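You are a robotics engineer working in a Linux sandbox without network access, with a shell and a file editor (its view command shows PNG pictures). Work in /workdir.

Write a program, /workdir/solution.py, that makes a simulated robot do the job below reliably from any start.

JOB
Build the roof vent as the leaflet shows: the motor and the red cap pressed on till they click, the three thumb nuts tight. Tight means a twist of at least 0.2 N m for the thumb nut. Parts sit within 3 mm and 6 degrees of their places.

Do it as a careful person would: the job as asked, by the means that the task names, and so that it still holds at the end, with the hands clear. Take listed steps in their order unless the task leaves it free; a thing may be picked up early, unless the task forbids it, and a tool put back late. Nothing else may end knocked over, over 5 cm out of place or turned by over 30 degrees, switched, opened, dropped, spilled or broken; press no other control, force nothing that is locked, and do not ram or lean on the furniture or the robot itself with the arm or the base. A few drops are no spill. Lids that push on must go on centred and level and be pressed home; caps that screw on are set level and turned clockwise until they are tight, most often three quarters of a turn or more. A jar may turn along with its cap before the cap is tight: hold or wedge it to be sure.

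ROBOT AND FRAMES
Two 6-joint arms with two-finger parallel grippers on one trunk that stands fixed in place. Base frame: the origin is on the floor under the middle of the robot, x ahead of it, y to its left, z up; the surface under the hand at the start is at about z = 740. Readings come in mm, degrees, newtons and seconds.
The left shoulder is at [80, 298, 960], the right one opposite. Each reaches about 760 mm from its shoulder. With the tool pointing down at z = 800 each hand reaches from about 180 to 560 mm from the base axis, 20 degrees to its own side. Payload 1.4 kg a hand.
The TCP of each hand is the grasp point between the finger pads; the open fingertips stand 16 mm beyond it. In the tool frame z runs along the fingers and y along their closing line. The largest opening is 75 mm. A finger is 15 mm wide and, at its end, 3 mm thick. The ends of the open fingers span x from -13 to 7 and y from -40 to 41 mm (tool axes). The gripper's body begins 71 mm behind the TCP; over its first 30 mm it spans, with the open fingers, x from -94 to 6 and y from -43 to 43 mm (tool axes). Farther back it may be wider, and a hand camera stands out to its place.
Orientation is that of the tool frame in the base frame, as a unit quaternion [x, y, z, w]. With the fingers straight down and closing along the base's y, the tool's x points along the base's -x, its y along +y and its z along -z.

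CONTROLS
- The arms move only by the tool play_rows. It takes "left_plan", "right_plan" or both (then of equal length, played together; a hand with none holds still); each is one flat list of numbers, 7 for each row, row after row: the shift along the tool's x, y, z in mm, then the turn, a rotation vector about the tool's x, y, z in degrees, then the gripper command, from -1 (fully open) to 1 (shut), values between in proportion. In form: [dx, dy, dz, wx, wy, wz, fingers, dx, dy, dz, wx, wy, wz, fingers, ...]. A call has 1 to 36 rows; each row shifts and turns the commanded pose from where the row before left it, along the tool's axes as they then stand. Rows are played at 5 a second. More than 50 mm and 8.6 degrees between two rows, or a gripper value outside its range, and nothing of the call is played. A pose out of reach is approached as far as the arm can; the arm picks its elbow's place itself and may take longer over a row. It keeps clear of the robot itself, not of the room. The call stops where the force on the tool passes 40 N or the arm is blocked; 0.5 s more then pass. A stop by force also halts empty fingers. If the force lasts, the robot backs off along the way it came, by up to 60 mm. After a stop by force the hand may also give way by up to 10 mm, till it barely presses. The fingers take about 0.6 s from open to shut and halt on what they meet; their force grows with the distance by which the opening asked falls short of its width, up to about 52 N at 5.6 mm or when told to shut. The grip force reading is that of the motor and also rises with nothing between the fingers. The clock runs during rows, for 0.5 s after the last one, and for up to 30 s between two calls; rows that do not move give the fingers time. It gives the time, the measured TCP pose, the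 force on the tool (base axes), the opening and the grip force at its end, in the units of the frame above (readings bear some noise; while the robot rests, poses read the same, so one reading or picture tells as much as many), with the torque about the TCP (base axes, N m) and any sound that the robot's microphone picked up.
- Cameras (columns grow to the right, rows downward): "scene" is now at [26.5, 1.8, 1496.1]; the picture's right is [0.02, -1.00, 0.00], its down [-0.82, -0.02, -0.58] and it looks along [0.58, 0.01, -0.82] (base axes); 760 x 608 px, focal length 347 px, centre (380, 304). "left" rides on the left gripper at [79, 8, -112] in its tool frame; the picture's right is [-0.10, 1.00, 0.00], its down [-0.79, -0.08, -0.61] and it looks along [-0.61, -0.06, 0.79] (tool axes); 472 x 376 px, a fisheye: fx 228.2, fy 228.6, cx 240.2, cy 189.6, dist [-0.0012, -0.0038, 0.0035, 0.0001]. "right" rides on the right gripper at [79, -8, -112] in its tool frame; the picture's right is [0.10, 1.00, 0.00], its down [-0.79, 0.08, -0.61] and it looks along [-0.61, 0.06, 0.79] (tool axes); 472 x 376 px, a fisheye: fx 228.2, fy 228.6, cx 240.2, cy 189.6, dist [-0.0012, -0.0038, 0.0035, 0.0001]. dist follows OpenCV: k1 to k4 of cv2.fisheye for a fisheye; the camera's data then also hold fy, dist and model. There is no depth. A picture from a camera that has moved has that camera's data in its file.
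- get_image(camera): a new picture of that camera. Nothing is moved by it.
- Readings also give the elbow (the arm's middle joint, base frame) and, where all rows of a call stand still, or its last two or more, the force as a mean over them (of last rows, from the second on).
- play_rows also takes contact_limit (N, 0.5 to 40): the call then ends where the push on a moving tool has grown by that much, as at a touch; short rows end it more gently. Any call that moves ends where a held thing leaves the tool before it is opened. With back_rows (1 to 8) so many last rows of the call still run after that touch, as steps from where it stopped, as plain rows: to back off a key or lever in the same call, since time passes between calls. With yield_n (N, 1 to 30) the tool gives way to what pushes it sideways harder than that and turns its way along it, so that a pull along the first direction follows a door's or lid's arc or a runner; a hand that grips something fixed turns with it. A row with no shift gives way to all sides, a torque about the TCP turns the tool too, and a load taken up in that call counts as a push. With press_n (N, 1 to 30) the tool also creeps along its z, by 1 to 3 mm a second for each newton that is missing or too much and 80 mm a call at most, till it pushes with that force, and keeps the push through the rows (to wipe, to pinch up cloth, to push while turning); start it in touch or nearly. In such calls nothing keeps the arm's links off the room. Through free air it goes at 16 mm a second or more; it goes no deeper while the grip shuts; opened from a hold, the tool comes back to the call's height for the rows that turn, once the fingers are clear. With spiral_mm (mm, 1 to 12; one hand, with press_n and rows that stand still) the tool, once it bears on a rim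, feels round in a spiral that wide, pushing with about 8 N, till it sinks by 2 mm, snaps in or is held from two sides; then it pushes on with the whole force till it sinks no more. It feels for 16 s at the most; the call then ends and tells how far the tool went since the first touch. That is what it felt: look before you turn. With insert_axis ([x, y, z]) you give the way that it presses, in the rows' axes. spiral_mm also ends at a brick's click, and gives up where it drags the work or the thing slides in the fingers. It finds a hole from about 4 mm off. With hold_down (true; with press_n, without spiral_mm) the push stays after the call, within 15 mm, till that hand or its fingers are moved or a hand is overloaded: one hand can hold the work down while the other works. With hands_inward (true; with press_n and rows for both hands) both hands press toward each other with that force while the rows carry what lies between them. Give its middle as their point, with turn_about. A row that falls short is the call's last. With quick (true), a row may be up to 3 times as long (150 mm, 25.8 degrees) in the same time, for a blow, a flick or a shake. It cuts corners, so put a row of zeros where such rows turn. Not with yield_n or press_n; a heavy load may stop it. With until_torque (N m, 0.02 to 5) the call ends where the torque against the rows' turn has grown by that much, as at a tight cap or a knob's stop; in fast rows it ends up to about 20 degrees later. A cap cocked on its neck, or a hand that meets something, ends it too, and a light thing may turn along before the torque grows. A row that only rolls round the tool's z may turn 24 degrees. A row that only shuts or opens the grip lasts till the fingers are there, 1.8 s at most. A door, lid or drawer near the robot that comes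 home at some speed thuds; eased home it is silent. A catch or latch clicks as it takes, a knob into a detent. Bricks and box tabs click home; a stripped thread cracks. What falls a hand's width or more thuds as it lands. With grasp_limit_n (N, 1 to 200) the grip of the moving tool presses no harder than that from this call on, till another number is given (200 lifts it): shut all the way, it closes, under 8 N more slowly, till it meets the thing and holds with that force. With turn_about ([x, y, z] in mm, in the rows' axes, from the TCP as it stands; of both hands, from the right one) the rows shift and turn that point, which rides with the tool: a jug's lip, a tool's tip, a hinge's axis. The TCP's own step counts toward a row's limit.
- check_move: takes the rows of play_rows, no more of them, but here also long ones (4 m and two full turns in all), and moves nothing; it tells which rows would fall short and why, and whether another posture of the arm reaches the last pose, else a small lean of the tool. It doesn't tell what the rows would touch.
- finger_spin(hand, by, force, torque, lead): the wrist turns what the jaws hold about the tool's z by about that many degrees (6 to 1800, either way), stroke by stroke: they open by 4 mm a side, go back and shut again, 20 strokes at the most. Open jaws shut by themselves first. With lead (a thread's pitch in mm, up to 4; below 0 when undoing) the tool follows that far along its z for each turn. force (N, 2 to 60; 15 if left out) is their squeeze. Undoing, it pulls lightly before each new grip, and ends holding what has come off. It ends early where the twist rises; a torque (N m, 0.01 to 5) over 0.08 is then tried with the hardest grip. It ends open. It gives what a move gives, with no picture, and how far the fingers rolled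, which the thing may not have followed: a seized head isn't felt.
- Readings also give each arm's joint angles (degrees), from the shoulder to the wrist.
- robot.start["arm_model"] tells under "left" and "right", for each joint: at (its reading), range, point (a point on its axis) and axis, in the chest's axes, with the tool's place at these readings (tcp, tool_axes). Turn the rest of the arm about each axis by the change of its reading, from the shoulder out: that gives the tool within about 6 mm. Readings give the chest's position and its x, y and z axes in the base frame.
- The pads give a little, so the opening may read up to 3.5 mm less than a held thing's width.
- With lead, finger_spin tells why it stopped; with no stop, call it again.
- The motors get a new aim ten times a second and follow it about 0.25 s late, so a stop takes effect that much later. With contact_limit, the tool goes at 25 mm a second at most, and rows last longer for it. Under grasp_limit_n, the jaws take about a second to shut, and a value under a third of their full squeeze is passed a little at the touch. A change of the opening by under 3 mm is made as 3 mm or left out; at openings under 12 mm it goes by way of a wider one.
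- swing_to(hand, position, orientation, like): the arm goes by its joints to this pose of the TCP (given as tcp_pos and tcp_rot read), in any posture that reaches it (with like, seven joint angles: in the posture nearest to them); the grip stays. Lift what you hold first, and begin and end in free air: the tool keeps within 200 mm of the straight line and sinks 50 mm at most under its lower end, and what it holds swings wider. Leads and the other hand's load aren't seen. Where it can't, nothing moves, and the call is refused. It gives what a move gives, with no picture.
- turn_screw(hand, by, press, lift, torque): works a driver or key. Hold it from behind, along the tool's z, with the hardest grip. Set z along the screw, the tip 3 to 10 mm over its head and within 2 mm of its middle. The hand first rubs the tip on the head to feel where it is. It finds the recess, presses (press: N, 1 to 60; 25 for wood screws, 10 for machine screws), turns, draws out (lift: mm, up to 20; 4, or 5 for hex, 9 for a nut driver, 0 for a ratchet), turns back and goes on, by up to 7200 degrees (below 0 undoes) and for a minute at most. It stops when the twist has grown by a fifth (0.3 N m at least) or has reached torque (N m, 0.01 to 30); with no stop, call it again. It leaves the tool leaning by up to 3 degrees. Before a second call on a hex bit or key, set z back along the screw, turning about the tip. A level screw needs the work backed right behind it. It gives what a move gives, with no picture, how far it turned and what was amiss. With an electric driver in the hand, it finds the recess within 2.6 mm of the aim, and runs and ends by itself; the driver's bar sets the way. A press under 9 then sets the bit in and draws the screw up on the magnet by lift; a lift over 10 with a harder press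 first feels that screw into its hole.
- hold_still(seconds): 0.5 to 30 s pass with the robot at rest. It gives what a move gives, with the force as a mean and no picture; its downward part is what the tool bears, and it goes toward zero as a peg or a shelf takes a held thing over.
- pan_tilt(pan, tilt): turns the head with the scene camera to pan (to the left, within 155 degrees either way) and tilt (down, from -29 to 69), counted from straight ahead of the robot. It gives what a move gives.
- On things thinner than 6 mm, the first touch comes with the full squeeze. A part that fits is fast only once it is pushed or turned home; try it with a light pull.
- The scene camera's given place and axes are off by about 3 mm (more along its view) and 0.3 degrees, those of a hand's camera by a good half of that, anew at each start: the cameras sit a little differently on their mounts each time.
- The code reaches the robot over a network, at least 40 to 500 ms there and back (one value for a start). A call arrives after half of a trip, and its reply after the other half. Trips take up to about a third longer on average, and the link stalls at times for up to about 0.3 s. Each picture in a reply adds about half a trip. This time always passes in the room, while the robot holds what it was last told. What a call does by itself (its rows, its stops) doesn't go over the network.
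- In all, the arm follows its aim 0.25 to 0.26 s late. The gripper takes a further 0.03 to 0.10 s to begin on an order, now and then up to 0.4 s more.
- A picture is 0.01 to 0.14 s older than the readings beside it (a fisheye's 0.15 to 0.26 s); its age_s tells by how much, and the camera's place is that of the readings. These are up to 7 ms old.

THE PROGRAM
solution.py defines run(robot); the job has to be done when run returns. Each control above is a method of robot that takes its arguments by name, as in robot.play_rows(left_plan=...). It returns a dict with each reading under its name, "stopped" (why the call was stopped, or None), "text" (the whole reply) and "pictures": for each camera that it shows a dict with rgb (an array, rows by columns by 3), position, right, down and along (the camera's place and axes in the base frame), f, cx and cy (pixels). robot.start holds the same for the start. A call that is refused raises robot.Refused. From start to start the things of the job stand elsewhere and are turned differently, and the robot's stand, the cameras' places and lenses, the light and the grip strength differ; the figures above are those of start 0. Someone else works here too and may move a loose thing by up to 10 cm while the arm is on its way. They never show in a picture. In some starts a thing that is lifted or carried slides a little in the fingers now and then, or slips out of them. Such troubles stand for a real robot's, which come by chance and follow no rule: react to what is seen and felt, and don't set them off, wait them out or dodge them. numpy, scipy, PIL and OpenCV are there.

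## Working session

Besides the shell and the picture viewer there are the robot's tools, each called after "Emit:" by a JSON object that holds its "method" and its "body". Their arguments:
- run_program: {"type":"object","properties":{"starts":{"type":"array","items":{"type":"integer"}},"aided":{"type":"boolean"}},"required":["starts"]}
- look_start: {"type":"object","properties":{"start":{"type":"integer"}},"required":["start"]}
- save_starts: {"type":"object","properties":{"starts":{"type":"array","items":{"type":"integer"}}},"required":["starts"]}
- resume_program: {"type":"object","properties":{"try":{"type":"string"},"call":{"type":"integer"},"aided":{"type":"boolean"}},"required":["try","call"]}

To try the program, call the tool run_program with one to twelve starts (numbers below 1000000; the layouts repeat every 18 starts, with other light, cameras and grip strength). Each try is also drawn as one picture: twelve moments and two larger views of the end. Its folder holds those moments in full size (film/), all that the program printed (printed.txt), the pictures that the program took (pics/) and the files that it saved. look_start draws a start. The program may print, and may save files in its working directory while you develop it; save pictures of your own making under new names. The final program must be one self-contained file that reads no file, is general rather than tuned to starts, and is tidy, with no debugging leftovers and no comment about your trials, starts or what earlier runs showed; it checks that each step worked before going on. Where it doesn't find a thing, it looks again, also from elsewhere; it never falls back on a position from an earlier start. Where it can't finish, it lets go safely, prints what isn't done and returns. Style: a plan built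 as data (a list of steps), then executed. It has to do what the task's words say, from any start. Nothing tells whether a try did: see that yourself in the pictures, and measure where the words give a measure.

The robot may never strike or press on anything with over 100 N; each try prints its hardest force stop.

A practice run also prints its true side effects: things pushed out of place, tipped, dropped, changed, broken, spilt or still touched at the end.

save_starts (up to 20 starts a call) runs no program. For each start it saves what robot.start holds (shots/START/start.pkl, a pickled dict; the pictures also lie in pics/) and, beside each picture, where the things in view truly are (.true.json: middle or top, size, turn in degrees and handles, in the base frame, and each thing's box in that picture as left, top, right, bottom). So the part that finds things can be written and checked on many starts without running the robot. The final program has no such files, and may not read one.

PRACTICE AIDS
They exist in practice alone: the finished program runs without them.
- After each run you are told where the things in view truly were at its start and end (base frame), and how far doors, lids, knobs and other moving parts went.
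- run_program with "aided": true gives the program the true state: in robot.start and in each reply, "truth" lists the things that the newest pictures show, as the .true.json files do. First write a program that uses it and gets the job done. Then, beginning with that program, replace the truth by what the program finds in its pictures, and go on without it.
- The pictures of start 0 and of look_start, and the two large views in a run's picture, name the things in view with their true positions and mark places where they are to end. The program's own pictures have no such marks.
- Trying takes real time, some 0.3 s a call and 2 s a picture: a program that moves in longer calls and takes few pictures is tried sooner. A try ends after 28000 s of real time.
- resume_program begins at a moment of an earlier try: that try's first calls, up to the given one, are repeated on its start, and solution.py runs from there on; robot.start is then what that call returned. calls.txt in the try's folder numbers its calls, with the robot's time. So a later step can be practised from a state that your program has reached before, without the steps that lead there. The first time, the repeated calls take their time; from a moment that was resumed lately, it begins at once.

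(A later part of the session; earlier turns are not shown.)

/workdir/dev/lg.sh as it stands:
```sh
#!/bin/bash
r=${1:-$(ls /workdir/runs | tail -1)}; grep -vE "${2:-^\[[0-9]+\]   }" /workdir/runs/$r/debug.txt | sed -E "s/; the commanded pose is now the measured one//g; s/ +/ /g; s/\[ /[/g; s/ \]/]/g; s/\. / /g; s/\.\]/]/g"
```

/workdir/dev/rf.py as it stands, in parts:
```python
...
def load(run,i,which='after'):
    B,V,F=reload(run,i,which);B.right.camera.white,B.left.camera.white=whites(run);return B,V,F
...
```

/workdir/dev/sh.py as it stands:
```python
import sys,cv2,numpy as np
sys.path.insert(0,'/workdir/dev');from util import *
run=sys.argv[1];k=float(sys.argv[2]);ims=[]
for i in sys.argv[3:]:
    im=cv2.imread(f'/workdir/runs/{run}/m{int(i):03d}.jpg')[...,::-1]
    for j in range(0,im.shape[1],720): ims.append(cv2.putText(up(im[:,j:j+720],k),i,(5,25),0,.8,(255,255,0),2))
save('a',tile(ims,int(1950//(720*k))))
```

```bash
cd /workdir && cat src/d_vision.py src/b_shape.py
```

```text
# ---------------------------------------------------------------- pictures

class Camera(Node):
    """A node whose axes are a camera's right, down and along."""
    white = np.ones(3, np.float32)      # its colour cast


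class View:
    """A picture, taken by a camera."""

    def __init__(self, data, node):
        self.node, self.image, self.maps = node, np.asarray(data['rgb'], np.float32), {}
        self.f = np.array([data['f'], data.get('fy', data['f'])])
        self.centre = np.array([data['cx'], data['cy']]) - .5
        self.dist = np.array(data['dist']) if data.get('model') == 'fisheye' else None
        self.image = self.image * (190 / np.percentile(self.image, 90))

    def balance(self, X):
        """Learns the camera's colour cast from points that are mostly white."""
        colour = np.median(sample(self.image, self.pixels(X)[None])[0], axis=0)
        self.node.white, self.maps = colour / colour.mean(), {}

    def pixels(self, X):
        Y = self.node.local(X)
        if self.dist is None:
            return Y[..., :2] / np.maximum(Y[..., 2:], 1) * self.f + self.centre
        r = norm(Y[..., :2], axis=-1, keepdims=True) + 1e-9
        angle = np.arctan2(r, Y[..., 2:])
        return Y[..., :2] / r * angle * np.polyval([*self.dist[::-1], 1], angle ** 2) * self.f + self.centre

    def shows(self, uv):
        inside = ((uv > 4) & (uv < np.array(self.image.shape[1::-1]) - 5)).all(-1)
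        return inside if self.dist is None else inside & (norm(uv - self.centre, axis=-1) < 240)

    def normals(self, X, tangents):
        uv = self.pixels(X)
        t = unit(self.pixels(X + .1 * tangents) - uv)
        return uv, np.stack([-t[..., 1], t[..., 0]], -1)

    def samples(self, body, scene, spacing=3.0):
        """The body's edge samples that nothing in the scene hides."""
        eye = self.node.pose()[0]
        samples = body.shape.edges(body.local(eye), spacing / self.f[0])
        X = body.world(body.shape.points(samples)[0])
        seen = self.shows(self.pixels(X))
        for other in scene:
            if seen.any():
                own = samples[seen, 4] if other is body else np.full(seen.sum(), -1)
                grow = 1.5 if other.kind is None and other is not body else -.4
                seen[seen] = ~other.shape.hides(other.local(X[seen]), other.local(eye), own, grow)
        return samples[seen]

    def paint(self, tint, blur):
        """A map of how like a paint the picture is, from 0 to 1."""
        if (tint, blur) not in self.maps:
            r, g, b = np.moveaxis(cv2.GaussianBlur(self.image, (0, 0), .6) / self.node.white + 8, 2, 0)
            features = np.log(r / g), np.log(g / b), np.log((r + g + b) / 3)
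            within = [np.minimum(x - low, high - x) / soft for x, (low, high), soft in zip(features, PAINTS[tint], (.06, .08, .25))]
            self.maps[tint, blur] = cv2.GaussianBlur((.5 + np.min(within, 0)).clip(0, 1), (0, 0), .7 * blur)
        return self.maps[tint, blur]

    def slopes(self, blur):
        """Maps of how the blurred picture's colours change from column to column, and from row to row."""
        if blur not in self.maps:
            soft = cv2.GaussianBlur(self.image, (0, 0), blur)
            self.maps[blur] = [270 * blur * slope / (soft.sum(2, keepdims=True) + 60) for slope in np.gradient(soft, axis=(1, 0))]
        return self.maps[blur]

    def edge_offsets(self, uv, normals, tints, reach):
        """How far along its normal each sample's edge lies, and how strong it is (0: none found)."""
        s = np.arange(-np.ceil(reach) - 1.5, np.ceil(reach) + 1.6, .5)
        lines, along = uv[:, None] + normals[:, None] * s[:, None], normals[:, None, ::-1] * [1, -1]
        strip = sum(sample(self.image, lines + k * along, cv2.INTER_CUBIC) for k in (-1, 0, 1)) / 3
        slope, s = (strip[:, :-4] - strip[:, 4:]) / 2, s[3:-3]
        g, fitting = np.zeros(slope.shape[:2]), np.ones((len(uv), len(s)))
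        for tint in np.unique(tints):
            pick = tints == tint
            g[pick] = contrast(slope[pick], tint)
            if tint in PAINTS:
                fitting[pick] = sample(self.paint(tint, .5), lines[pick, :-6]) > .3
        before, here, after = g[:, :-2], g[:, 1:-1], g[:, 2:]
        score = np.where((here >= before) & (here > after), here, 0) * fitting * np.exp(-.7 * (s / reach) ** 2)
        at = np.arange(len(uv)), score.argmax(1)
        bend = np.minimum(before[at] - 2 * here[at] + after[at], -1e-6)
        return s[at[1]] + .25 * (before[at] - after[at]) / bend, np.where(score[at] > 2, here[at], 0)

    def edge_scores(self, X, tangents, tints, blur):
        """How well the picture bears out each of many guesses (first axis) of a set of edges: -1 to 1."""
        uv, normals = self.normals(X, tangents)
        slope = -sum(sample(slopes, uv) * normals[..., k, None] for k, slopes in enumerate(self.slopes(blur)))
        score = np.zeros(uv.shape[:2])
        for tint in np.unique(tints):
            pick = tints == tint
            edge = np.tanh((contrast(slope[:, pick], tint) - 4 * (tint == ANY)) / 14)
            if tint in PAINTS:
                inside, outside = (sample(self.paint(tint, blur), uv[:, pick] + k * blur * normals[:, pick]) for k in (-1.2, 1.2))
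                edge = .5 * inside * edge + .7 * (inside - outside)
            score[:, pick] = edge
        return (score * self.shows(uv)).mean(1)


def contrast(slope, tint):
    return slope @ CONTRASTS[tint] if tint in CONTRASTS else np.sqrt((slope ** 2).mean(-1))


def sample(image, uv, how=cv2.INTER_LINEAR):
    uv = uv.astype(np.float32)
    return cv2.remap(image, uv[..., 0], uv[..., 1], how, borderMode=cv2.BORDER_REPLICATE)


def gather(view, bodies, scene, spacing):
    """Places, tangents and tints of the bodies' visible edge samples, in the base frame."""
    found = []
    for body in bodies:
        samples = view.samples(body, scene, spacing)
        X, tangents = body.shape.points(samples)
        found.append((body.world(X), tangents @ body.pose()[1].T, samples[:, 3].astype(int)))
    return [np.concatenate(column) for column in zip(*found)]


def sweep(view, bodies, scene, pivot, guesses, blur, spacing=6.0):
    """Scores guesses (shift, rotation vector about pivot) of where the bodies are, all moved as one."""
    X, tangents, tints = gather(view, bodies, scene, spacing)
    if len(X) < 6:
        return np.zeros(len(guesses))
    scores = []
    for part in np.array_split(guesses, 1 + len(guesses) * len(X) // 150000):
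        turns = Rotation.from_rotvec(part[:, 3:], degrees=True).as_matrix().transpose(0, 2, 1)
        scores.append(view.edge_scores((X - pivot) @ turns + pivot + part[:, None, :3], tangents @ turns, tints, blur))
    return np.concatenate(scores)


def grid(*ranges):
    """All combinations of values, each range given as (half width, step), or 0."""
    return np.array(list(itertools.product(*[np.arange(-(r[0] // r[1]), r[0] // r[1] + 1) * r[1] if r else [0.0]
                                             for r in ranges])), float)


def axes_of(picture):
    """The camera's right, down and along, as the columns of a true rotation."""
    u, _, v = np.linalg.svd(np.array([picture['right'], picture['down'], picture['along']], float).T)
    return u @ v


class Fit:
    """Moves the free nodes till the bodies' edges lie on the edges in the views.

    free maps each node to the spread expected of its shift and turn, in its parent's axes:
    six standard deviations (0: fixed) or a matrix whose columns are the ways it may be off.
    Afterwards, share[body] tells what part of the body's visible edge was borne out, merit
    rates the whole fit, and spread[node] is the covariance of the node's shift and turn.
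    """

    def __init__(self, views, bodies, scene, free, reaches=(4, 2.5, 1.5, 1.5), origins=None):
        self.ways = {node: np.diag(s)[:, np.array(s) > 0] if np.ndim(s) == 1 else s for node, s in free.items()}
        self.origins = {node: (node.p, node.R) for node in free} | (origins or {})
        x = np.concatenate([np.linalg.lstsq(ways, np.r_[node.p - self.origins[node][0], rotvec(node.R @ self.origins[node][1].T)],
                                            rcond=None)[0] for node, ways in self.ways.items()])
        for reach in reaches:
            self.matches = [m for view in views for body in bodies if (m := self.match(view, body, scene, reach))]
            x = self.solve(x, max(.35, reach / 4))
        self.poses = {node: (node.p, node.R) for node in free}
        self.tally(bodies)

    @staticmethod
    def match(view, body, scene, reach):
        samples = view.samples(body, scene)
        if not len(samples):
            return None
        X, tangents = body.shape.points(samples)
        uv, normals = view.normals(body.world(X), tangents @ body.pose()[1].T)
        offsets, strength = view.edge_offsets(uv, normals, samples[:, 3].astype(int), reach)
        return view, body, X, uv + normals * offsets[:, None], normals, strength / (strength + 4), samples

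    def place(self, x):
        for node, ways in self.ways.items():
            change, x = ways @ x[:ways.shape[1]], x[ways.shape[1]:]
            node.p, node.R = self.origins[node][0] + change[:3], rot(change[3:]) @ self.origins[node][1]

    def misses(self, x=None):
        if x is not None:
            self.place(x)
        return [((view.pixels(body.world(X)) - uv) * normals).sum(1) for view, body, X, uv, normals, *_ in self.matches]

    def solve(self, x, scale):
        """One robust step. Each body may look a little fatter or thinner in each view, as blur makes it."""
        self.covariance = np.eye(len(x))
        if self.matches:
            r = np.concatenate(self.misses(x))
            J = np.stack([np.concatenate(self.misses(x + 1e-3 * e)) - r for e in np.eye(len(x))], 1) / 1e-3
            J = np.hstack([J, .3 * np.repeat(np.eye(len(self.matches)), [len(m[2]) for m in self.matches], 0)])
            trust = np.concatenate([m[5] for m in self.matches]) / 3
            y = start = np.r_[x, np.zeros(len(self.matches))]
            for _ in range(6):
                miss = r + J @ (y - start)
                w = trust / (scale ** 2 + miss ** 2)
                covariance = np.linalg.inv(J.T @ (J * w[:, None]) + np.eye(len(y)))
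                y = y - covariance @ (J.T @ (w * miss) + y)
            x, self.covariance = y[:len(x)], covariance[:len(x), :len(x)]
        self.place(x)
        return x

    def tally(self, bodies):
        hits, self.merit = {body: [] for body in bodies}, 0
        for (view, body, X, _, _, strength, _), miss in zip(self.matches, self.misses()):
            scale = view.f[0] / norm(view.node.local(body.world(X)), axis=1)
            hit = (abs(miss) < (.6 * scale).clip(.8, 1.2)) & (strength > 0)
            hits[body].extend(hit)
            self.merit += min(len(hit), 40) * (hit.mean() - .35)
        self.count = {body: len(h) for body, h in hits.items()}
        self.share = {body: np.sum(h) / max(len(h), 6) for body, h in hits.items()}
        covariance, self.spread = self.covariance, {}
        for node, ways in self.ways.items():
            n = ways.shape[1]
            self.spread[node], covariance = ways @ covariance[:n, :n] @ ways.T, covariance[n:, n:]


# ---------------------------------------------------------------- shapes and the things that have them

# How an edge shows. For some, the inside exceeds the outside in a mix of red, green and blue;
# for others, the inside has a paint: ranges of redness, yellowness and lightness (see View.paint).
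ANY, LIGHT, DARK, COOL, BLUE, RED, GOLD, GREY, STEEL, WHITE = range(10)
CONTRASTS = {LIGHT: (.33, .33, .33), DARK: (-.33, -.33, -.33), COOL: (-1.2, 0, 1.2)}
PAINTS = {BLUE: ((-9, -.08), (-9, -.15), (2.8, 9)), RED: ((.6, 9), (-9, 9), (3, 9)), GOLD: ((0, .8), (.52, 9), (3.3, 9)),
          GREY: ((-.1, .19), (-.1, .26), (3.35, 4.8)), STEEL: ((-.1, .15), (-.15, .21), (0, 9)),
          WHITE: ((-.07, .08), (-.09, .12), (4.6, 9))}


def ring(r, z, at=(0, 0)):
    a = np.linspace(0, 2 * np.pi, int(24 + r), endpoint=False) if r > 30 else np.arange(32) * np.pi / 16
    return np.stack([at[0] + r * np.cos(a), at[1] + r * np.sin(a), np.full(len(a), z)], 1)


def box(xs, ys, zs):
    return np.array(list(itertools.product(xs, ys, zs)), float)


class Shape:
    """Convex solids and thin tubes, with the edges that they show."""

    def __init__(self, gloss=np.inf):
        self.vertices, self.solids, self.tubes, self.loops = np.zeros((0, 3)), [], [], []
        self.gloss = gloss      # over this height it mirrors the room when seen from the side

    def _store(self, points):
        self.vertices = np.vstack([self.vertices, points])
        return np.arange(len(self.vertices) - len(points), len(self.vertices))

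    def solid(self, points, tint=None):
        """A convex solid; with a tint, its outline counts as an edge."""
        planes = np.unique(ConvexHull(points).equations.round(4), axis=0)
        middle = (points.min(0) + points.max(0)) / 2
        self.solids.append((self._store(points), tint, planes, middle, norm(points - middle, axis=1).max()))
        return self

    def lathe(self, profile, tint=None, at=(0, 0)):
        return self.solid(np.vstack([ring(r, z, at) for r, z in profile]), tint)

    def tube(self, r, low, high):
        self.tubes.append((r, low, high))
        return self

    def loop(self, points, tint, facing=(-1, 1), on=-1):
        """A level, anticlockwise edge (on a solid), used where its outward side faces the eye by a cosine in this range."""
        self.loops.append((self._store(points), tint, facing, on))
        return self

    def edges(self, eye, step):
        """Samples on the edges seen from eye, a step apart in angle: vertex, next vertex, share of the way, tint, solid."""
        v, runs = self.vertices, []
        for k, (index, tint, _, middle, _) in enumerate(self.solids):
            if tint is not None:
                view = unit(middle - eye)
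                across = unit(np.cross(view, [.1, .2, 1]))
                d = (v[index] - eye) @ np.array([across, np.cross(view, across), view]).T
                hull = index[cv2.convexHull((1e3 * d[:, :2] / np.maximum(d[:, 2:], 1)).astype(np.float32),
                                            clockwise=True, returnPoints=False)[:, 0]]
                a, b = hull, np.roll(hull, -1)
                keep = (np.minimum(v[a, 2], v[b, 2]) < self.gloss) | (view[2] < -.3)
                runs.append((a[keep], b[keep], tint, k))
        for index, tint, (low, high), on in self.loops:
            a, b = index, np.roll(index, -1)
            facing = (unit(np.cross(v[b] - v[a], UP)) * unit((eye - (v[a] + v[b]) / 2) * [1, 1, 0])).sum(1)
            keep = (facing >= low - 1e-6) & (facing <= high + 1e-6)
            edge_on = keep.all() and np.ptp(unit(v[a] - eye)[:, 2]) < 1.3 * step
            if keep.any() and not edge_on:
                runs.append((a[keep], b[keep], tint, on) if eye[2] > v[a[0], 2] else (b[keep], a[keep], tint, on))
        out = [np.zeros((0, 5))]
        for a, b, tint, k in runs:
            ends = np.r_[0, np.cumsum(norm(unit(v[a] - eye) - unit(v[b] - eye), axis=1))]
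            count = int(np.clip(ends[-1] / step, 8, 160))
            at = np.interp((np.arange(count) + .5) / count * ends[-1], ends, np.arange(len(ends)))
            i = np.minimum(at.astype(int), len(a) - 1)
            out.append(np.c_[a[i], b[i], at - i, np.full(count, tint), np.full(count, k)])
        return np.vstack(out)

    def points(self, samples):
        """Places and tangents of edge samples."""
        a, b = self.vertices[samples[:, 0].astype(int)], self.vertices[samples[:, 1].astype(int)]
        return a + (b - a) * samples[:, 2:3], unit(b - a)

    def hides(self, X, eye, own, grow):
        """Which points X it hides from eye; own names the solid that each point is the outline of."""
        d = eye - X
        hidden = np.zeros(len(X), bool)
        for k, (_, _, planes, middle, radius) in enumerate(self.solids):
            near = np.flatnonzero((norm(np.cross(middle - X, unit(d)), axis=1) < radius + 2) & (own != k) & ~hidden)
            if len(near):
                gap = X[near] @ planes[:, :3].T + planes[:, 3] - grow
                rate = d[near] @ planes[:, :3].T + 1e-9
                enter = np.where(rate < 0, -gap / rate, 0).max(1).clip(0)
                hidden[near] = enter < np.where(rate > 0, -gap / rate, 1).min(1).clip(None, 1)
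        for r, low, high in self.tubes:
            a, b = (d[:, :2] ** 2).sum(1), (X[:, :2] * d[:, :2]).sum(1)
            disc = b * b - a * ((X[:, :2] ** 2).sum(1) - r * r)
            for sign in (-1, 1):
                t = (-b + sign * np.sqrt(disc.clip(0))) / a
                z = X[:, 2] + t * d[:, 2]
                hidden |= (disc > 0) & (t * norm(d, axis=1) > 6) & (t < 1) & (z > low) & (z < high)
        return hidden

    def cloud(self, spacing):
        """Points all over its solids' faces."""
        out = []
        for index, *_ in self.solids:
            for corners in self.vertices[index][ConvexHull(self.vertices[index]).simplices]:
                n = int(norm(corners - np.roll(corners, 1, 0), axis=1).max() / spacing) + 1
                out.extend(np.array([i, j, n - i - j]) / n @ corners for i in range(n + 1) for j in range(n + 1 - i))
        out = np.array(out)
        return out[np.unique((out / spacing * 1.5).round(), axis=0, return_index=True)[1]]

    def distance(self, X):
        """Least distance of the points X from it, or a little less; negative inside."""
        best = 99.0
        for _, _, planes, middle, radius in self.solids:
            near = X[norm(X - middle, axis=1) < radius + 25]
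            if len(near):
                best = min(best, (near @ planes[:, :3].T + planes[:, 3]).max(1).min())
        for r, low, high in self.tubes:
            best = min(best, np.max([abs(norm(X[:, :2], axis=1) - r) - 1.5, X[:, 2] - high, low - X[:, 2]], 0).min())
        return best


class Node:
    """A frame that rides on its parent, with or without a shape."""

    def __init__(self, shape=None, p=(0, 0, 0), R=EYE3, parent=None, kind=None):
        self.shape, self.p, self.R, self.parent, self.kind = shape, np.array(p, float), R, parent, kind

    def pose(self):
        if self.parent is None:
            return self.p, self.R
        p, R = self.parent.pose()
        return p + R @ self.p, R @ self.R

    def world(self, X):
        p, R = self.pose()
        return np.asarray(X, float) @ R.T + p

    def local(self, X):
        p, R = self.pose()
        return (X - p) @ R

    def put(self, p, R, parent=None):
        """Sets its pose, given in the base frame, and its parent."""
        self.parent = parent
        self.p, self.R = (np.array(p, float), R) if parent is None else (parent.local(p), parent.pose()[1].T @ R)

    def attach(self, parent):
        self.put(*self.pose(), parent)

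    def rides_on(self, other):
        return self is other or (self.parent is not None and self.parent.rides_on(other))
```

```bash
cd /workdir && python dev/sh.py 025_start113 0.9 58 59 60 61 63
```

```text
(no output)
```

View /workdir/v/a.png

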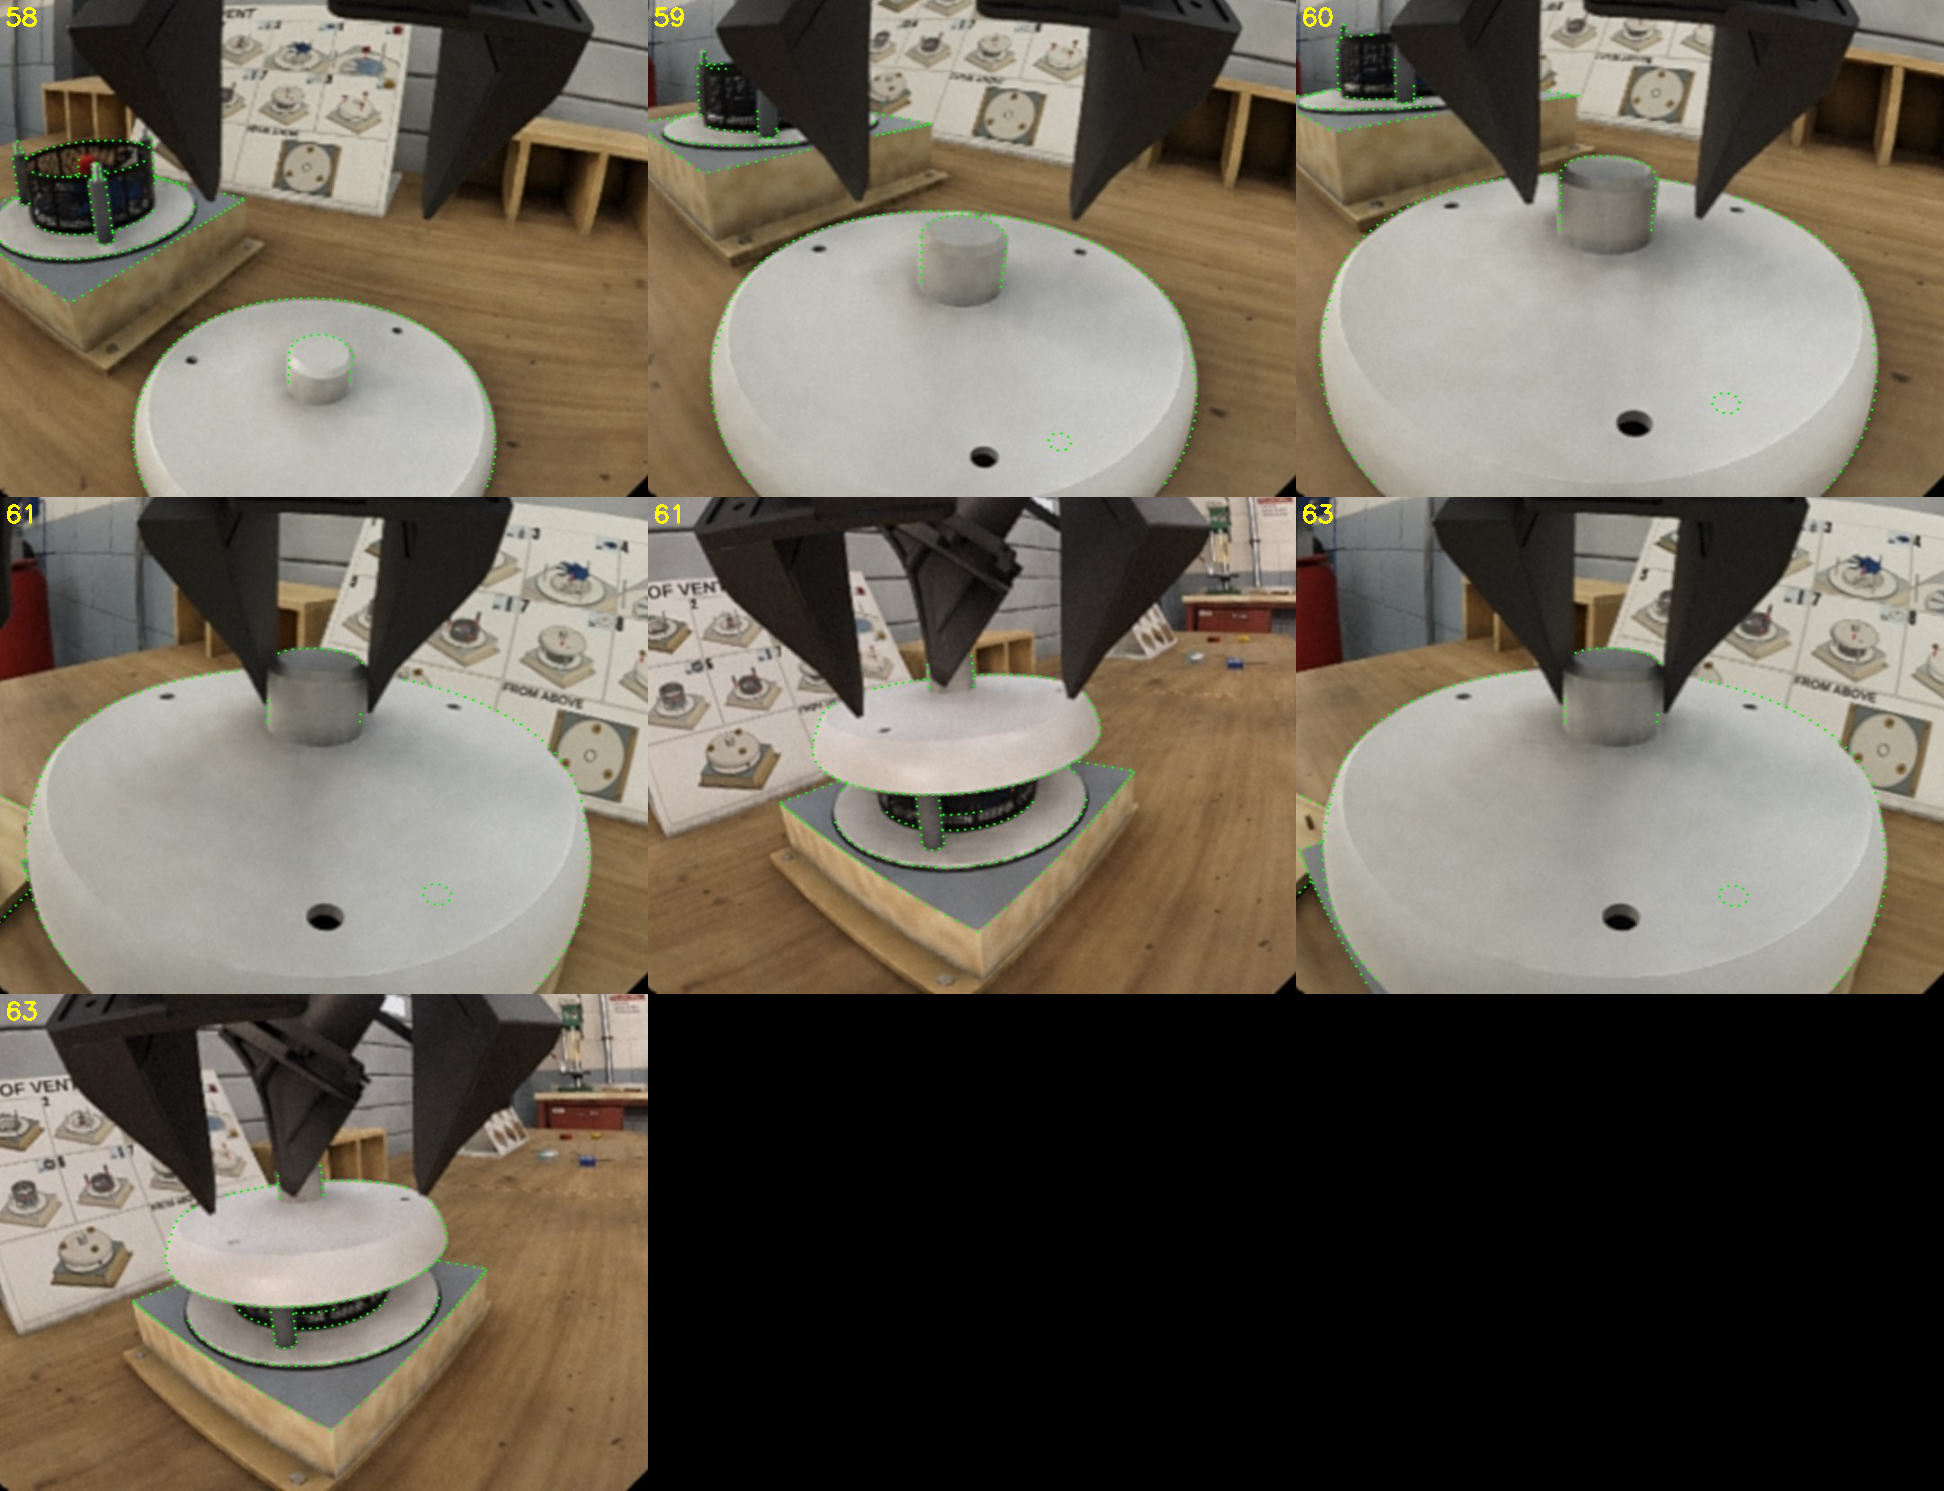

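```bash
cd /workdir && cat src/a_math.py | sed -n 30,124p; dev/lg.sh 025_start114 'xxxx' | awk '/STEP motor/{f=1} f' | head -50 | cut -c1-230; cat dev/jq.py
```

```text
# ---------------------------------------------------------------- geometry

def rot(w):
    """Rotation matrix of a rotation vector."""
    return cv2.Rodrigues(np.radians(np.asarray(w, float)))[0]


def rotvec(R):
    return Rotation.from_matrix(R).as_rotvec(degrees=True)


def rot_z(a):
    return rot([0, 0, a])


def unit(v):
    return v / (norm(v, axis=-1, keepdims=True) + 1e-12)


def heading(v):
    return np.degrees(np.arctan2(v[1], v[0]))


def flat(a):
    """Level unit vector with this heading."""
    return rot_z(a)[:, 0]


def wrap(a, period=360):
    return (a + period / 2) % period - period / 2


def leaning(az, lean):
    """Tool axes with level jaws, the fingers leaning from straight down toward heading az."""
    return rot_z(az) @ rot([0, -lean, 0]) @ np.diag([-1.0, 1.0, -1.0])


class Chain:
    """Kinematics of one arm (six joints, from the shoulder out)."""
    LOW = np.array([-148.0, -88, 2, -88, 2, -118])
    HIGH = np.array([173.0, 118, 175, 88, 178, 118])
    ZERO = np.array([0.0, 0, 90, 0, 90, 0])
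    TOOL = np.array([[0.0, 0, 1], [0, 1, 0], [-1, 0, 0]])

    def __init__(self, side):
        self.side, y = side, 300.0 * side
        self.points = np.array([[60, y, 919], [80, y, 960], [80, y, 1224], [325, y, 1284],
                                [399, y, 1324], [434.3, y, 1284]])
        self.axes = np.array([[0.0, 0, -side], [0, 1, 0], [0, 1, 0], [0, 1, 0], [0, 0, side], [-side, 0, 0]])
        self.tcp = np.array([565.3, y, 1240])

    def links(self, q):
        """TCP, tool axes, and each joint's place and axis."""
        R, t, points, axes = EYE3, np.zeros(3), [], []
        for axis, point, angle in zip(self.axes, self.points, q - self.ZERO):
            points.append(R @ point + t)
            axes.append(R @ axis)
            turn = rot(axis * angle)
            R, t = R @ turn, t + R @ (point - turn @ point)
        return R @ self.tcp + t, R @ self.TOOL, np.array(points), np.array(axes)

    def fk(self, q):
        return self.links(q)[:2]

    def jacobian(self, q, at=None):
        """Shift of a point (the TCP by default) and turn of the tool for a degree of each joint."""
        p, _, points, axes = self.links(q)
        return np.vstack([np.radians(np.cross(axes, (p if at is None else at) - points)).T, axes.T])

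    def ik(self, p, R):
        """Joint angles with the elbow up, or None where the pose is too far away."""
        wrist = p - 44 * R[:, 0] - 166.3 * R[:, 2] - [*self.points[0, :2], 960]
        az = heading(wrist)
        M = rot_z(-az) @ R
        yaw = np.degrees(np.arcsin(np.clip(M[1, 2], -1, 1)))
        pitch = np.arctan2(-M[2, 2], M[0, 2])
        rest = (rot([0, np.degrees(pitch), 0]) @ rot_z(yaw)).T @ M @ self.TOOL.T
        r = norm(wrist[:2]) - 20 - 74 * np.cos(pitch)
        h = wrist[2] + 74 * np.sin(pitch)
        upper, fore = 264, np.hypot(245, 60)
        c = (r * r + h * h - upper ** 2 - fore ** 2) / (2 * upper * fore)
        if abs(c) > 1:
            return None
        bend = np.arccos(c)
        shoulder = np.degrees(np.arctan2(r, h) - np.arctan2(fore * np.sin(bend), upper + fore * c))
        elbow = np.degrees(bend + np.arctan2(60, 245))
        return np.array([-self.side * az, shoulder, elbow, np.degrees(pitch) - shoulder - elbow + 90,
                         90 + self.side * yaw, -self.side * heading(rest[1:, 1])])

    def room(self, q):
        """Degrees to the nearest joint limit; what the arm can still stretch counts likewise."""
        if q is None:
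            return -99.0
        stretch = max(q[2] - 13.8, 0) ** 2 / 50
        return min((q - self.LOW).min(), (self.HIGH - q).min(), (stretch - 5) / 1.5)
[17] STEP motor
[17] SNAP motor t 53.0
[17] grips [(-9, 43, 1), (-43, 43, 1)]
[18] move l to [512 329 901] err [1.2 0.4 0.6] eq [-0.1 0.1 -0.1 -0.2 -0.2 -0.3] F [0 0 0] gap 75.2
[19] M7 l[-1.9 -2.8 0.9][-0.4 -0.1 -0.2] motor[0.2 0.3 0.1][-0 0 0] 0.62/84 parts board[2 -2.7 0][0 0 -0.2] 0.96/94 vent 0.85/257 g2
[19] grips [(-9, 43, 1), (-7, 43, 1)]
[20] move l to [529 324 816] err [1.8 -0.3 3.8] eq [0 -0.4 0.1 -0.4 -0 0.1] F [0 0 0] gap 75.2
[21] M8 l[-1.3 -1.5 0.6][-0.2 -0 -0.1] motor[-0.2 0.5 0.2][0.2 0.2 0] 0.63/121 parts board[0.3 -0.3 0][0 0 0.1] 0.95/123 vent 0.74/206 g2
[22] move l to [539 322 789] err [2.8 1.9 1.2] eq [-0.2 0.1 -0.3 -0.4 0.1 -0.1] F [0 0 -1] gap 58.0
[23] M9 l[-0.3 0 0.7][-0.1 -0.1 0] motor[-0.6 0 0.1][0.4 0.4 -0] 0.68/137 parts board[0.3 -0.6 0][0 0 -0] 0.92/118 vent 0.89/139 g2
[24] pulse [0 0.63 0 0 -0.61 0.11] [-0.09 0.57 0.15 -0.06 -0.82 0.03]
[24] trim True 1 [-0.3 0.6 -0.6] [-0.5 -0 -0.2]
[25] jaws (0, 50, 7) gap 30.8 grip 45.5 F [1 0 1]
[26] move l to [539 323 811] err [-0.3 0.1 0.7] eq [0 -0 -0.5 0.9 0 -0] F [2 0 0] gap 30.8
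[27] move l to [583 -6 853] err [-2.6 1 -3.6] eq [-0 -0.1 0.7 0 -0.2 0.2] F [1 -1 -1] gap 30.8
[28] move r to [560 -167 857] err [0.2 -0.6 -0.8] eq [0 -0.4 0.9 -1 0.3 0.6] F [-1 0 -1] gap 75.2
[30] M10 l[-1.1 0.7 -3.1][0.7 0.2 -0.2] r[1.7 0.5 1.4][-0.1 -0.1 -0.2] motor[0.5 0.2 -3.5][1.1 -3.8 -0.9] 0.75/188 vent 0.60/818 g2
[30] SLID [0.5 0.2 -3.5] [1.1 -3.8 -0.9]
[30] sight foot [-6.6 4.3 67.6] ax [-0.05 0.01] F [1 -1 -1] gap 30.8 TRUE [571 9 108] y-89 t1 f65
[30] present foot [-6.6 4.3 67.6] ax [-0.05 0.01] F [1 -1 -1] gap 30.8 
[31] move l to [588 -10 818] err [-13.1 6.3 -30.4] eq [0.2 4 -3.1 3.9 0.1 0.1] F [4 -4 -4] gap 30.8
[32] !! play_rows stopped in row 2 (left hand): the arm was blocked []
[32] RECOVER motor Trouble('the left arm was stopped (stopped in row 2 (left hand): the arm was blocked)') ['carry_out', 'install', 'enter', 'align', 'trim', 'pulse', 'play']
[32] SNAP rec32 t 92.4
[32] RECOVER motor Trouble('the left arm cannot reach there') ['carry_out', 'install', 'present', 'travel', 'route', 'line', 'path']
[32] SNAP rec32 t 92.4
[32] RECOVER motor Trouble('the left arm cannot reach there') ['carry_out', 'install', 'present', 'travel', 'route', 'line', 'path']
[32] SNAP rec32 t 92.4
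[33] jaws (75,) gap 75.2 grip 0.2 F [0 0 0]
[34] move r to [240 -450 1000] err [-2.7 4.8 -1.7] eq [0.4 -0.9 1.3 -0.2 -0.1 0.8] F [0 0 0] gap 75.2
[36] SEEN fan motor [454 309 766] yaw -101.0 tilt 90
[36] !! play_rows stopped in row 23 (left hand): the force on the tool passed its limit at 40 N (the readings are from after the stop) []
[36] END robot t 106.2 real 142 cpu 20
import sys,pickle,numpy as np
np.set_printoptions(precision=1,suppress=True,linewidth=200)
run,arm,a,b=sys.argv[1],sys.argv[2],int(sys.argv[3]),int(sys.argv[4])
for n,name,k,r in pickle.load(open(f'/workdir/runs/{run}/calls.pkl','rb')):
    if a<=n<=b and name!='get_image' and (arm+'_plan' in k or name!='play_rows'):
        print(n,name[:5],len(k.get(arm+'_plan',[]))//7,'t',r['t'],np.delete(r[arm+'_joint angles'],2),np.array(r[arm+'_tcp_pos']),np.array(r[arm+'_contact_force']),r[arm+'_finger_gap'],r['stopped'] or '')
```

```bash
cd /workdir && for s in 112 119 122; do echo == $s; dev/lg.sh 025_start$s '  pulse' | awk '/STEP nut 0/{f=1} f' | awk '{print} /RECOVER/{exit}' | cut -c1-200; done
```

```text
== 112
[263] STEP nut 0
[263] SNAP nut0 t 480.3
[263] grips [(-18, 52, 1), (-16, 52, 1)]
[264] move l to [356 202 923] err [-1.4 -2 1.7] eq [0.6 -0.4 -0.3 0.6 0.5 0.4] F [1 0 0] gap 74.9
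[265] M67 l[-0.7 -0.4 -0.7][0 0.1 -0.2] nut 0[0.2 0.2 0][0 0 0] 0.89/18 parts board[-1 0.7 0][0 0 0.2] 1.00/77 vent 0.92/126 g2
[265] grips [(-18, 52, 1), (-16, 52, 1)]
[266] move l to [370 197 802] err [-3.2 -0.1 -2] eq [0.3 0 0.4 0.1 0.2 0] F [0 -1 0] gap 74.9
[267] M68 l[-0.2 0.9 -0.5][0.1 0.1 0.2] nut 0[-0.1 -0.9 -0.5][0.2 -0.1 0] 0.67/30 parts board[0.8 -1.2 0][0 0 -0.1] 0.79/134 vent 0.78/97 g2
[268] move l to [379 193 775] err [1.8 -1.2 0.4] eq [0.2 0.4 -0.2 -0.6 0.2 -0.1] F [1 -1 -1] gap 52.6
[269] M69 l[-0.1 0.3 -0.3][0 0.1 0.1] nut 0[0.3 -0.6 -0.5][0.3 -0.1 -0] 0.96/26 parts board[1.1 -0.5 0][0 0 -0.1] 0.78/99 vent 0.14/64 g2
[270] trim True 1 [-1.1 -0.8 -0.1] [0.1 0.3 0]
[271] jaws (0, 40, 7) gap 25.2 grip 34.6 F [2 1 0]
[272] move l to [378 191 796] err [-0.9 -0.7 -1.5] eq [0.2 0.2 -0.1 0.3 -0 -0] F [2 0 -1] gap 25.2
[273] move r to [240 -450 1000] err [0.1 0.4 0.1] eq [0.1 0 -0 0.1 0.1 0] F [0 0 0] gap 43.9
[274] move l to [653 2 897] err [-4.2 1.1 -4.8] eq [0 -0.6 1.8 -0.4 -0.2 -0] F [3 -2 0] gap 25.2
[275] move r to [541 -129 944] err [-1.2 -1.3 -2.6] eq [-0.2 0.1 0.3 0 -0.3 -0] F [0 0 0] gap 74.9
[277] M70 l[0.6 0.7 -0.1][0.1 -0.1 0] r[0.1 -0.1 0.2][0.1 0 -0.1] nut 0[-0.8 -0.1 0.7][0.1 -3.7 -0.2] 0.82/38 vent 0.97/177 g2
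[277] sight foot [-3.2 1.1 131.8] ax [-0.05 0.02] F [2 -1 0] gap 25.2 TRUE [652 1 140] y-90 t1 f132
[277] present foot [-3.2 1.1 131.8] ax [-0.05 0.02] F [2 -1 0] gap 25.2 
[285] trim False 8 [-1 0.3 -4.5] [-0.6 -3.4 -0.3]
[287] M71 l[0.1 1.3 -0.8][0.1 0.1 0.1] r[0.1 -0 0][-0 -0 0] nut 0[-0.3 -0 0.8][0.3 -2 -0.3] 0.77/39 vent 0.97/171 g1
[287] sight foot [0.1 1.3 116.3] ax [-0.09 0.03] F [6 -4 1] gap 25.2 TRUE [656 0 124] y-90 t1 f117
[287] RECOVER nut 0 Trouble('the left arm cannot reach there') ['carry_out', 'install', 'enter', 'align', 'go', 'line', 'path']
== 119
[291] STEP nut 0
[291] SNAP nut0 t 534.7
[291] grips [(-6, 52, 1), (-12, 52, 1)]
[292] move l to [346 203 924] err [1.2 -0.5 2.6] eq [-0 0.1 -0.6 0.4 0 -0] F [2 -1 1] gap 75.0
[293] M71 l[-0.1 -0.7 0.3][-0 -0.1 -0.3] nut 0[0 0.1 0][-0 -0 0] 0.80/15 parts board[0 -0.1 0][0 0 -0.1] 1.00/93 vent 0.99/115 g2
[293] grips [(-6, 52, 1), (-12, 52, 1)]
[294] move l to [360 202 802] err [-1.7 -0.1 -1.9] eq [0.2 0.4 0.2 -0.3 0 -0.2] F [0 -1 0] gap 75.0
[295] M72 l[-0.5 0.2 -0.5][0 0.1 0] nut 0[-0.2 -0.9 -0.5][0.3 0 0] 0.77/30 parts board[-0.4 -0.7 0][0 0 0.3] 0.88/160 vent 0.78/89 g2
[296] move l to [370 200 775] err [3.6 -2.4 1.5] eq [0 0.1 -0.6 -0 -0.1 0.1] F [2 -1 -2] gap 53.0
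[297] M73 l[-0.3 0.4 -0.3][0.1 0 0] nut 0[0.3 -0.3 -0.6][0.3 0 0] 0.96/27 parts board[-0.9 0.1 0][0 0 0] 0.81/118 vent 0.32/62 g2
[300] trim True 3 [-0.4 0.3 0.8] [0.2 1 0.8]
[301] jaws (0, 40, 7) gap 25.2 grip 35.4 F [1 0 0]
[302] move l to [368 200 797] err [0.6 -0.5 -0.9] eq [0.1 0.3 -0.4 0.4 0.1 -0.1] F [1 -1 0] gap 25.2
[303] move r to [241 -451 1000] err [-0.7 1.3 -0.4] eq [0.2 -0.1 0.3 0 0 -0] F [0 0 0] gap 44.0
[304] move l to [657 5 898] err [-2.8 1 -1.8] eq [0 -0.9 2 -0.9 -0 -0] F [-2 1 -1] gap 25.2
[305] move r to [553 -133 944] err [1.5 -1.9 -1.3] eq [-0.2 0.3 -0.3 0.1 -0 -0.1] F [0 0 0] gap 75.0
[307] M74 l[1.3 1.1 0.1][0.2 -0.2 0.1] r[0.7 0 1.4][0.1 -0.1 -0.2] nut 0[-0.9 0 -0.2][0.2 -4 -0.4] 0.77/39 vent 0.95/176 g1
[307] sight foot [-0.9 2.1 136.2] ax [-0.07 0.02] F [-3 1 0] gap 25.2 TRUE [656 2 144] y-117 t1 f136
[307] present foot [-0.9 2.1 136.2] ax [-0.07 0.02] F [-3 1 0] gap 25.2 
[308] move l to [658 5 885] err [-0.9 -0.3 -4.5] eq [0.1 0.1 0.6 -0.4 -0 -0] F [3 -2 1] gap 25.2
[316] trim True 8 [0.2 -0.3 -2.6] [0.1 0.1 1.3]
[318] M75 l[-0.5 1.3 -2.1][0 0.4 0.1] r[0.2 -0.1 0.3][-0 -0.1 -0] nut 0[-0.4 0 -0][-0 -2.7 -0.1] 0.76/34 vent 0.94/171 g2
[318] sight foot [0 0.9 117.4] ax [-0.04 0.01] F [-2 1 0] gap 25.2 TRUE [655 2 126] y-116 t0 f118
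[326] trim False 8 [-1.1 -0.2 -2.9] [-0.6 -2.4 -0.5]
[328] M76 l[0.4 -0.4 1.2][-0.1 -0.1 0.1] r[-0 -0 0][-0 0 -0] nut 0[-1.8 0.2 0.8][0.2 -1.4 -0.3] 0.68/37 vent 0.93/176 g2
[328] sight foot [1.3 -0.9 120.8] ax [-0.07 0.02] F [-3 1 0] gap 25.2 TRUE [656 0 128] y-117 t1 f121
[336] trim False 8 [-1.8 0.9 -2.7] [-1 -4.6 -1.6]
[338] M77 l[0.9 0.3 -0.4][-0 -0.1 -0] r[0.1 0 0.3][0 -0 -0] nut 0[-0.3 -0.3 0.8][0 0.1 -0] 0.67/33 vent 0.97/173 g2
[338] sight foot [-0 0.6 118.4] ax [-0.08 0.02] F [-5 3 -2] gap 25.2 TRUE [656 1 127] y-118 t1 f119
[346] trim False 8 [-1.3 -0.5 -3.4] [-0.8 -4.8 -0.9]
[348] M78 l[0.5 1.2 -1.9][0 0.1 0.2] r[0.2 -0.1 0.1][-0 -0 -0] nut 0[-0.2 -0.2 0.4][0.4 -0.8 -0.4] 0.61/33 vent 0.95/173 g1
[348] sight foot [-0.3 0.4 116.3] ax [-0.09 0.03] F [2 -1 -5] gap 25.5 TRUE [656 0 125] y-119 t0 f118
[348] align foot [-0.3 0.4 116.3] ax [-0.09 0.03] F [2 -1 -5] gap 25.5 
[349] dip[0.5] foot [-0.8 0.6 114.9] ax [-0.09 0.02] F [3 -2 0] gap 25.2 
[350] wiggle[] foot [0.1 0.1 112.1] ax [-0.08 0.02] F [0 0 8] gap 25.2 
[352] M79 l[1.4 -1.1 3.4][-0.2 -0.5 0.4] r[-0.2 0.3 0.2][0 0 0] nut 0[-0.3 -0.1 0.4][0.3 -0.4 -0.3] 0.75/32 vent 0.95/169 g3
[352] sight foot [2.2 -1.3 115.5] ax [-0.1 0.03] F [0 0 8] gap 25.2 TRUE [656 0 123] y-119 t0 f116
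[352] RECOVER nut 0 Trouble('the left arm cannot reach there') ['carry_out', 'install', 'thread', 'path']
== 122
[303] STEP nut 0
[303] SNAP nut0 t 539.7
[303] grips [(-13, 52, 1), (-22, 52, 1)]
[304] move l to [438 214 923] err [-1.5 0.1 0.3] eq [0.1 -0.4 0.4 -0.2 0 -0.1] F [0 0 1] gap 75.1
[305] M69 l[0 -0.2 0.1][-0 -0 -0] nut 0[-0.2 0.2 0][-0 -0 0] 0.82/17 parts board[-0.4 -0 0][0 0 0] 1.00/80 vent 0.89/141 g2
[305] grips [(-13, 52, 1), (-22, 52, 1)]
[306] move l to [452 211 802] err [-3 0.1 -2.7] eq [0.1 0.1 0.4 -0 -0.1 -0.2] F [-2 0 0] gap 75.1
[307] M70 l[0.6 -0 0.2][-0 -0.1 0.1] nut 0[0.2 -0.9 -0.5][0.2 -0 -0] 0.77/30 parts board[1.2 0.1 0][0 0 -0] 0.96/156 vent 0.75/107 g2
[308] move l to [462 209 774] err [-0.2 0.4 1.2] eq [-0.1 -0.2 0.3 -0.3 -0.1 -0.2] F [-1 0 1] gap 52.9
[309] M71 l[-0.6 0.1 -0.5][0 0.1 -0] nut 0[0.1 -0.3 -0.5][0.3 -0.1 0] 0.89/27 parts board[-0.8 1.1 0][0 0 -0.1] 0.90/115 vent 0.25/88 g2
[311] trim True 2 [-1 -0.1 -0.9] [0.2 0.3 -0.1]
[312] jaws (0, 40, 7) gap 25.9 grip 35.9 F [0 0 1]
[313] move l to [460 209 795] err [-2 0.6 0.3] eq [-0 -0.4 0.1 0.7 0 -0] F [0 -1 0] gap 25.9
[314] move r to [240 -450 1000] err [1.8 -0.3 0] eq [0.2 0.3 -0.4 0 0 0.1] F [1 1 -1] gap 44.0
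[315] move l to [652 -0 896] err [-2.8 -0.6 -3.8] eq [0.1 -0 0.5 0.2 -0.1 0.2] F [-3 1 -1] gap 25.9
[316] move r to [527 -119 944] err [0.1 -0.9 -4.1] eq [-0.2 0.4 0.2 -0.2 -0.2 -0.2] F [0 0 0] gap 75.1
[318] M72 l[0.6 0.7 0][0.3 -0.2 0.1] r[-0.1 0.2 0.2][-0 0 0] nut 0[-1.1 -0 0.7][-0 -3 -0.1] 0.70/37 vent 0.94/178 g1
[318] sight foot [-1 -0.5 133.8] ax [-0.04 0.01] F [-2 1 -2] gap 25.9 TRUE [654 0 142] y-106 t1 f134
[318] present foot [-1 -0.5 133.8] ax [-0.04 0.01] F [-2 1 -2] gap 25.9 
[326] trim False 8 [-0.9 0.1 0.5] [-0.5 -1.9 0.6]
[328] M73 l[0 0.2 -0.2][0.2 -0.1 -0] r[-0 0.1 0.2][-0 0 0] nut 0[-0.3 0.1 1.3][0 -3.6 -0.1] 0.78/36 vent 0.96/179 g1
[328] sight foot [0.6 -0.1 121.6] ax [-0.09 0.03] F [-2 1 0] gap 25.5 TRUE [656 0 130] y-103 t3 f122
[328] RECOVER nut 0 Trouble('the left arm cannot reach there') ['carry_out', 'install', 'enter', 'align', 'go', 'line', 'path']
```

```bash
cd /workdir && python dev/jq.py 025_start114 left 24 36; python - <<'E'
import pickle,numpy as np
np.set_printoptions(precision=1,suppress=True,linewidth=200)
for n,name,k,r in pickle.load(open('/workdir/runs/025_start114/calls.pkl','rb')):
    if n in(31,32): print(n,np.reshape(k['left_plan'],(-1,7)),r['left_tcp_rot'],r['left_elbow'],r['left_joint angles'],r['left_torque'])
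E
python dev/sh.py 025_start114 0.9 7 9 10; ls runs/025_start114/film
```

```text
24 play_ 2 t 70.4 [ -5.7  41.7 104.4   0.1  79.9 -15.3] [539.7 329.8 764.5] [1.2 0.7 0.2] 58.0 
25 play_ 7 t 72.5 [ -5.8  41.7 104.3   0.1  79.8 -15.3] [539.8 330.1 764.6] [0.9 0.2 0.8] 30.8 
26 play_ 7 t 74.7 [ -5.7  38.2 102.9   5.5  79.8 -15.3] [539.7 330.3 790.9] [ 1.9 -0.3 -0.5] 30.8 
27 play_ 22 t 80.2 [ 31.7  63.5  45.3  39.8 106.3  15.7] [584.8  17.2 832.2] [ 0.9 -1.3 -1.3] 30.8 
31 play_ 9 t 90.6 [ 31.5  78.8  25.   52.1 105.4  16.1] [579.   19.2 777. ] [ 4.4 -3.6 -3.6] 30.8 
32 play_ 2 t 92.4 [ 31.6  77.8  17.6  53.6 105.8  16. ] [600.    7.1 827.4] [-2.1  1.5  0. ] 30.8 stopped in row 2 (left hand): the arm was blocked; the commanded pose is now the measured one
35 swing 0 t 100.9 [ 31.6  78.6  17.8  51.4 105.9  16. ] [605.4   4.4 821.3] [-2.2  0.9  0.3] 30.8 
36 play_ 25 t 106.2 [ -5.   35.8  96.2   3.7  77.7 -15. ] [593.2 322.4 854.1] [-2.1 -0.2 -1.1] 30.8 stopped in row 23 (left hand): the force on the tool passed its limit at 40 N (the readings are from after the stop); the commanded pose is now the measured one
31 [[ 14.1   2.5   8.2   0.1   2.7  -0.5   1. ]
 [  5.8  -0.5   8.8  -0.    1.6  -0.1   1. ]
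 [  2.5  -1.1   6.9  -0.    0.7   0.    1. ]
 [  1.   -1.    5.   -0.    0.5   0.    1. ]
 [  0.6  -0.9   4.2   0.    0.3  -0.    1. ]
 [  0.2  -0.6   2.7   0.    0.1  -0.    1. ]
 [ -0.2  -0.4   1.7   0.   -0.   -0.    1. ]
 [ -0.6  -0.2   0.1   0.   -0.1  -0.    1. ]
 [-10.5  -3.2 -10.1  -0.2  -2.1   0.9   1. ]] [0.102, 0.964, 0.036, 0.242] [298.1, 154.0, 1011.0] [31.5, 78.8, 0.0, 25.0, 52.1, 105.4, 16.1] [0.02, 0.04, 0.0]
32 [[-51.8   0.8 -36.3  -0.1  -7.8  -2.3   1. ]
 [ 62.9   2.   31.1  -0.7   9.1   2.7   1. ]] [0.093, 0.951, 0.014, 0.295] [297.0, 154.0, 1016.1] [31.6, 77.8, 0.0, 17.6, 53.6, 105.8, 16.0] [0.0, -0.03, 0.0]
00_0s.png
01_7s.png
02_24s.png
03_33s.png
04_44s.png
05_53s.png
06_64s.png
07_70s.png
08_86s.png
09_92s.png
10_106s.png
11_106s.png
```

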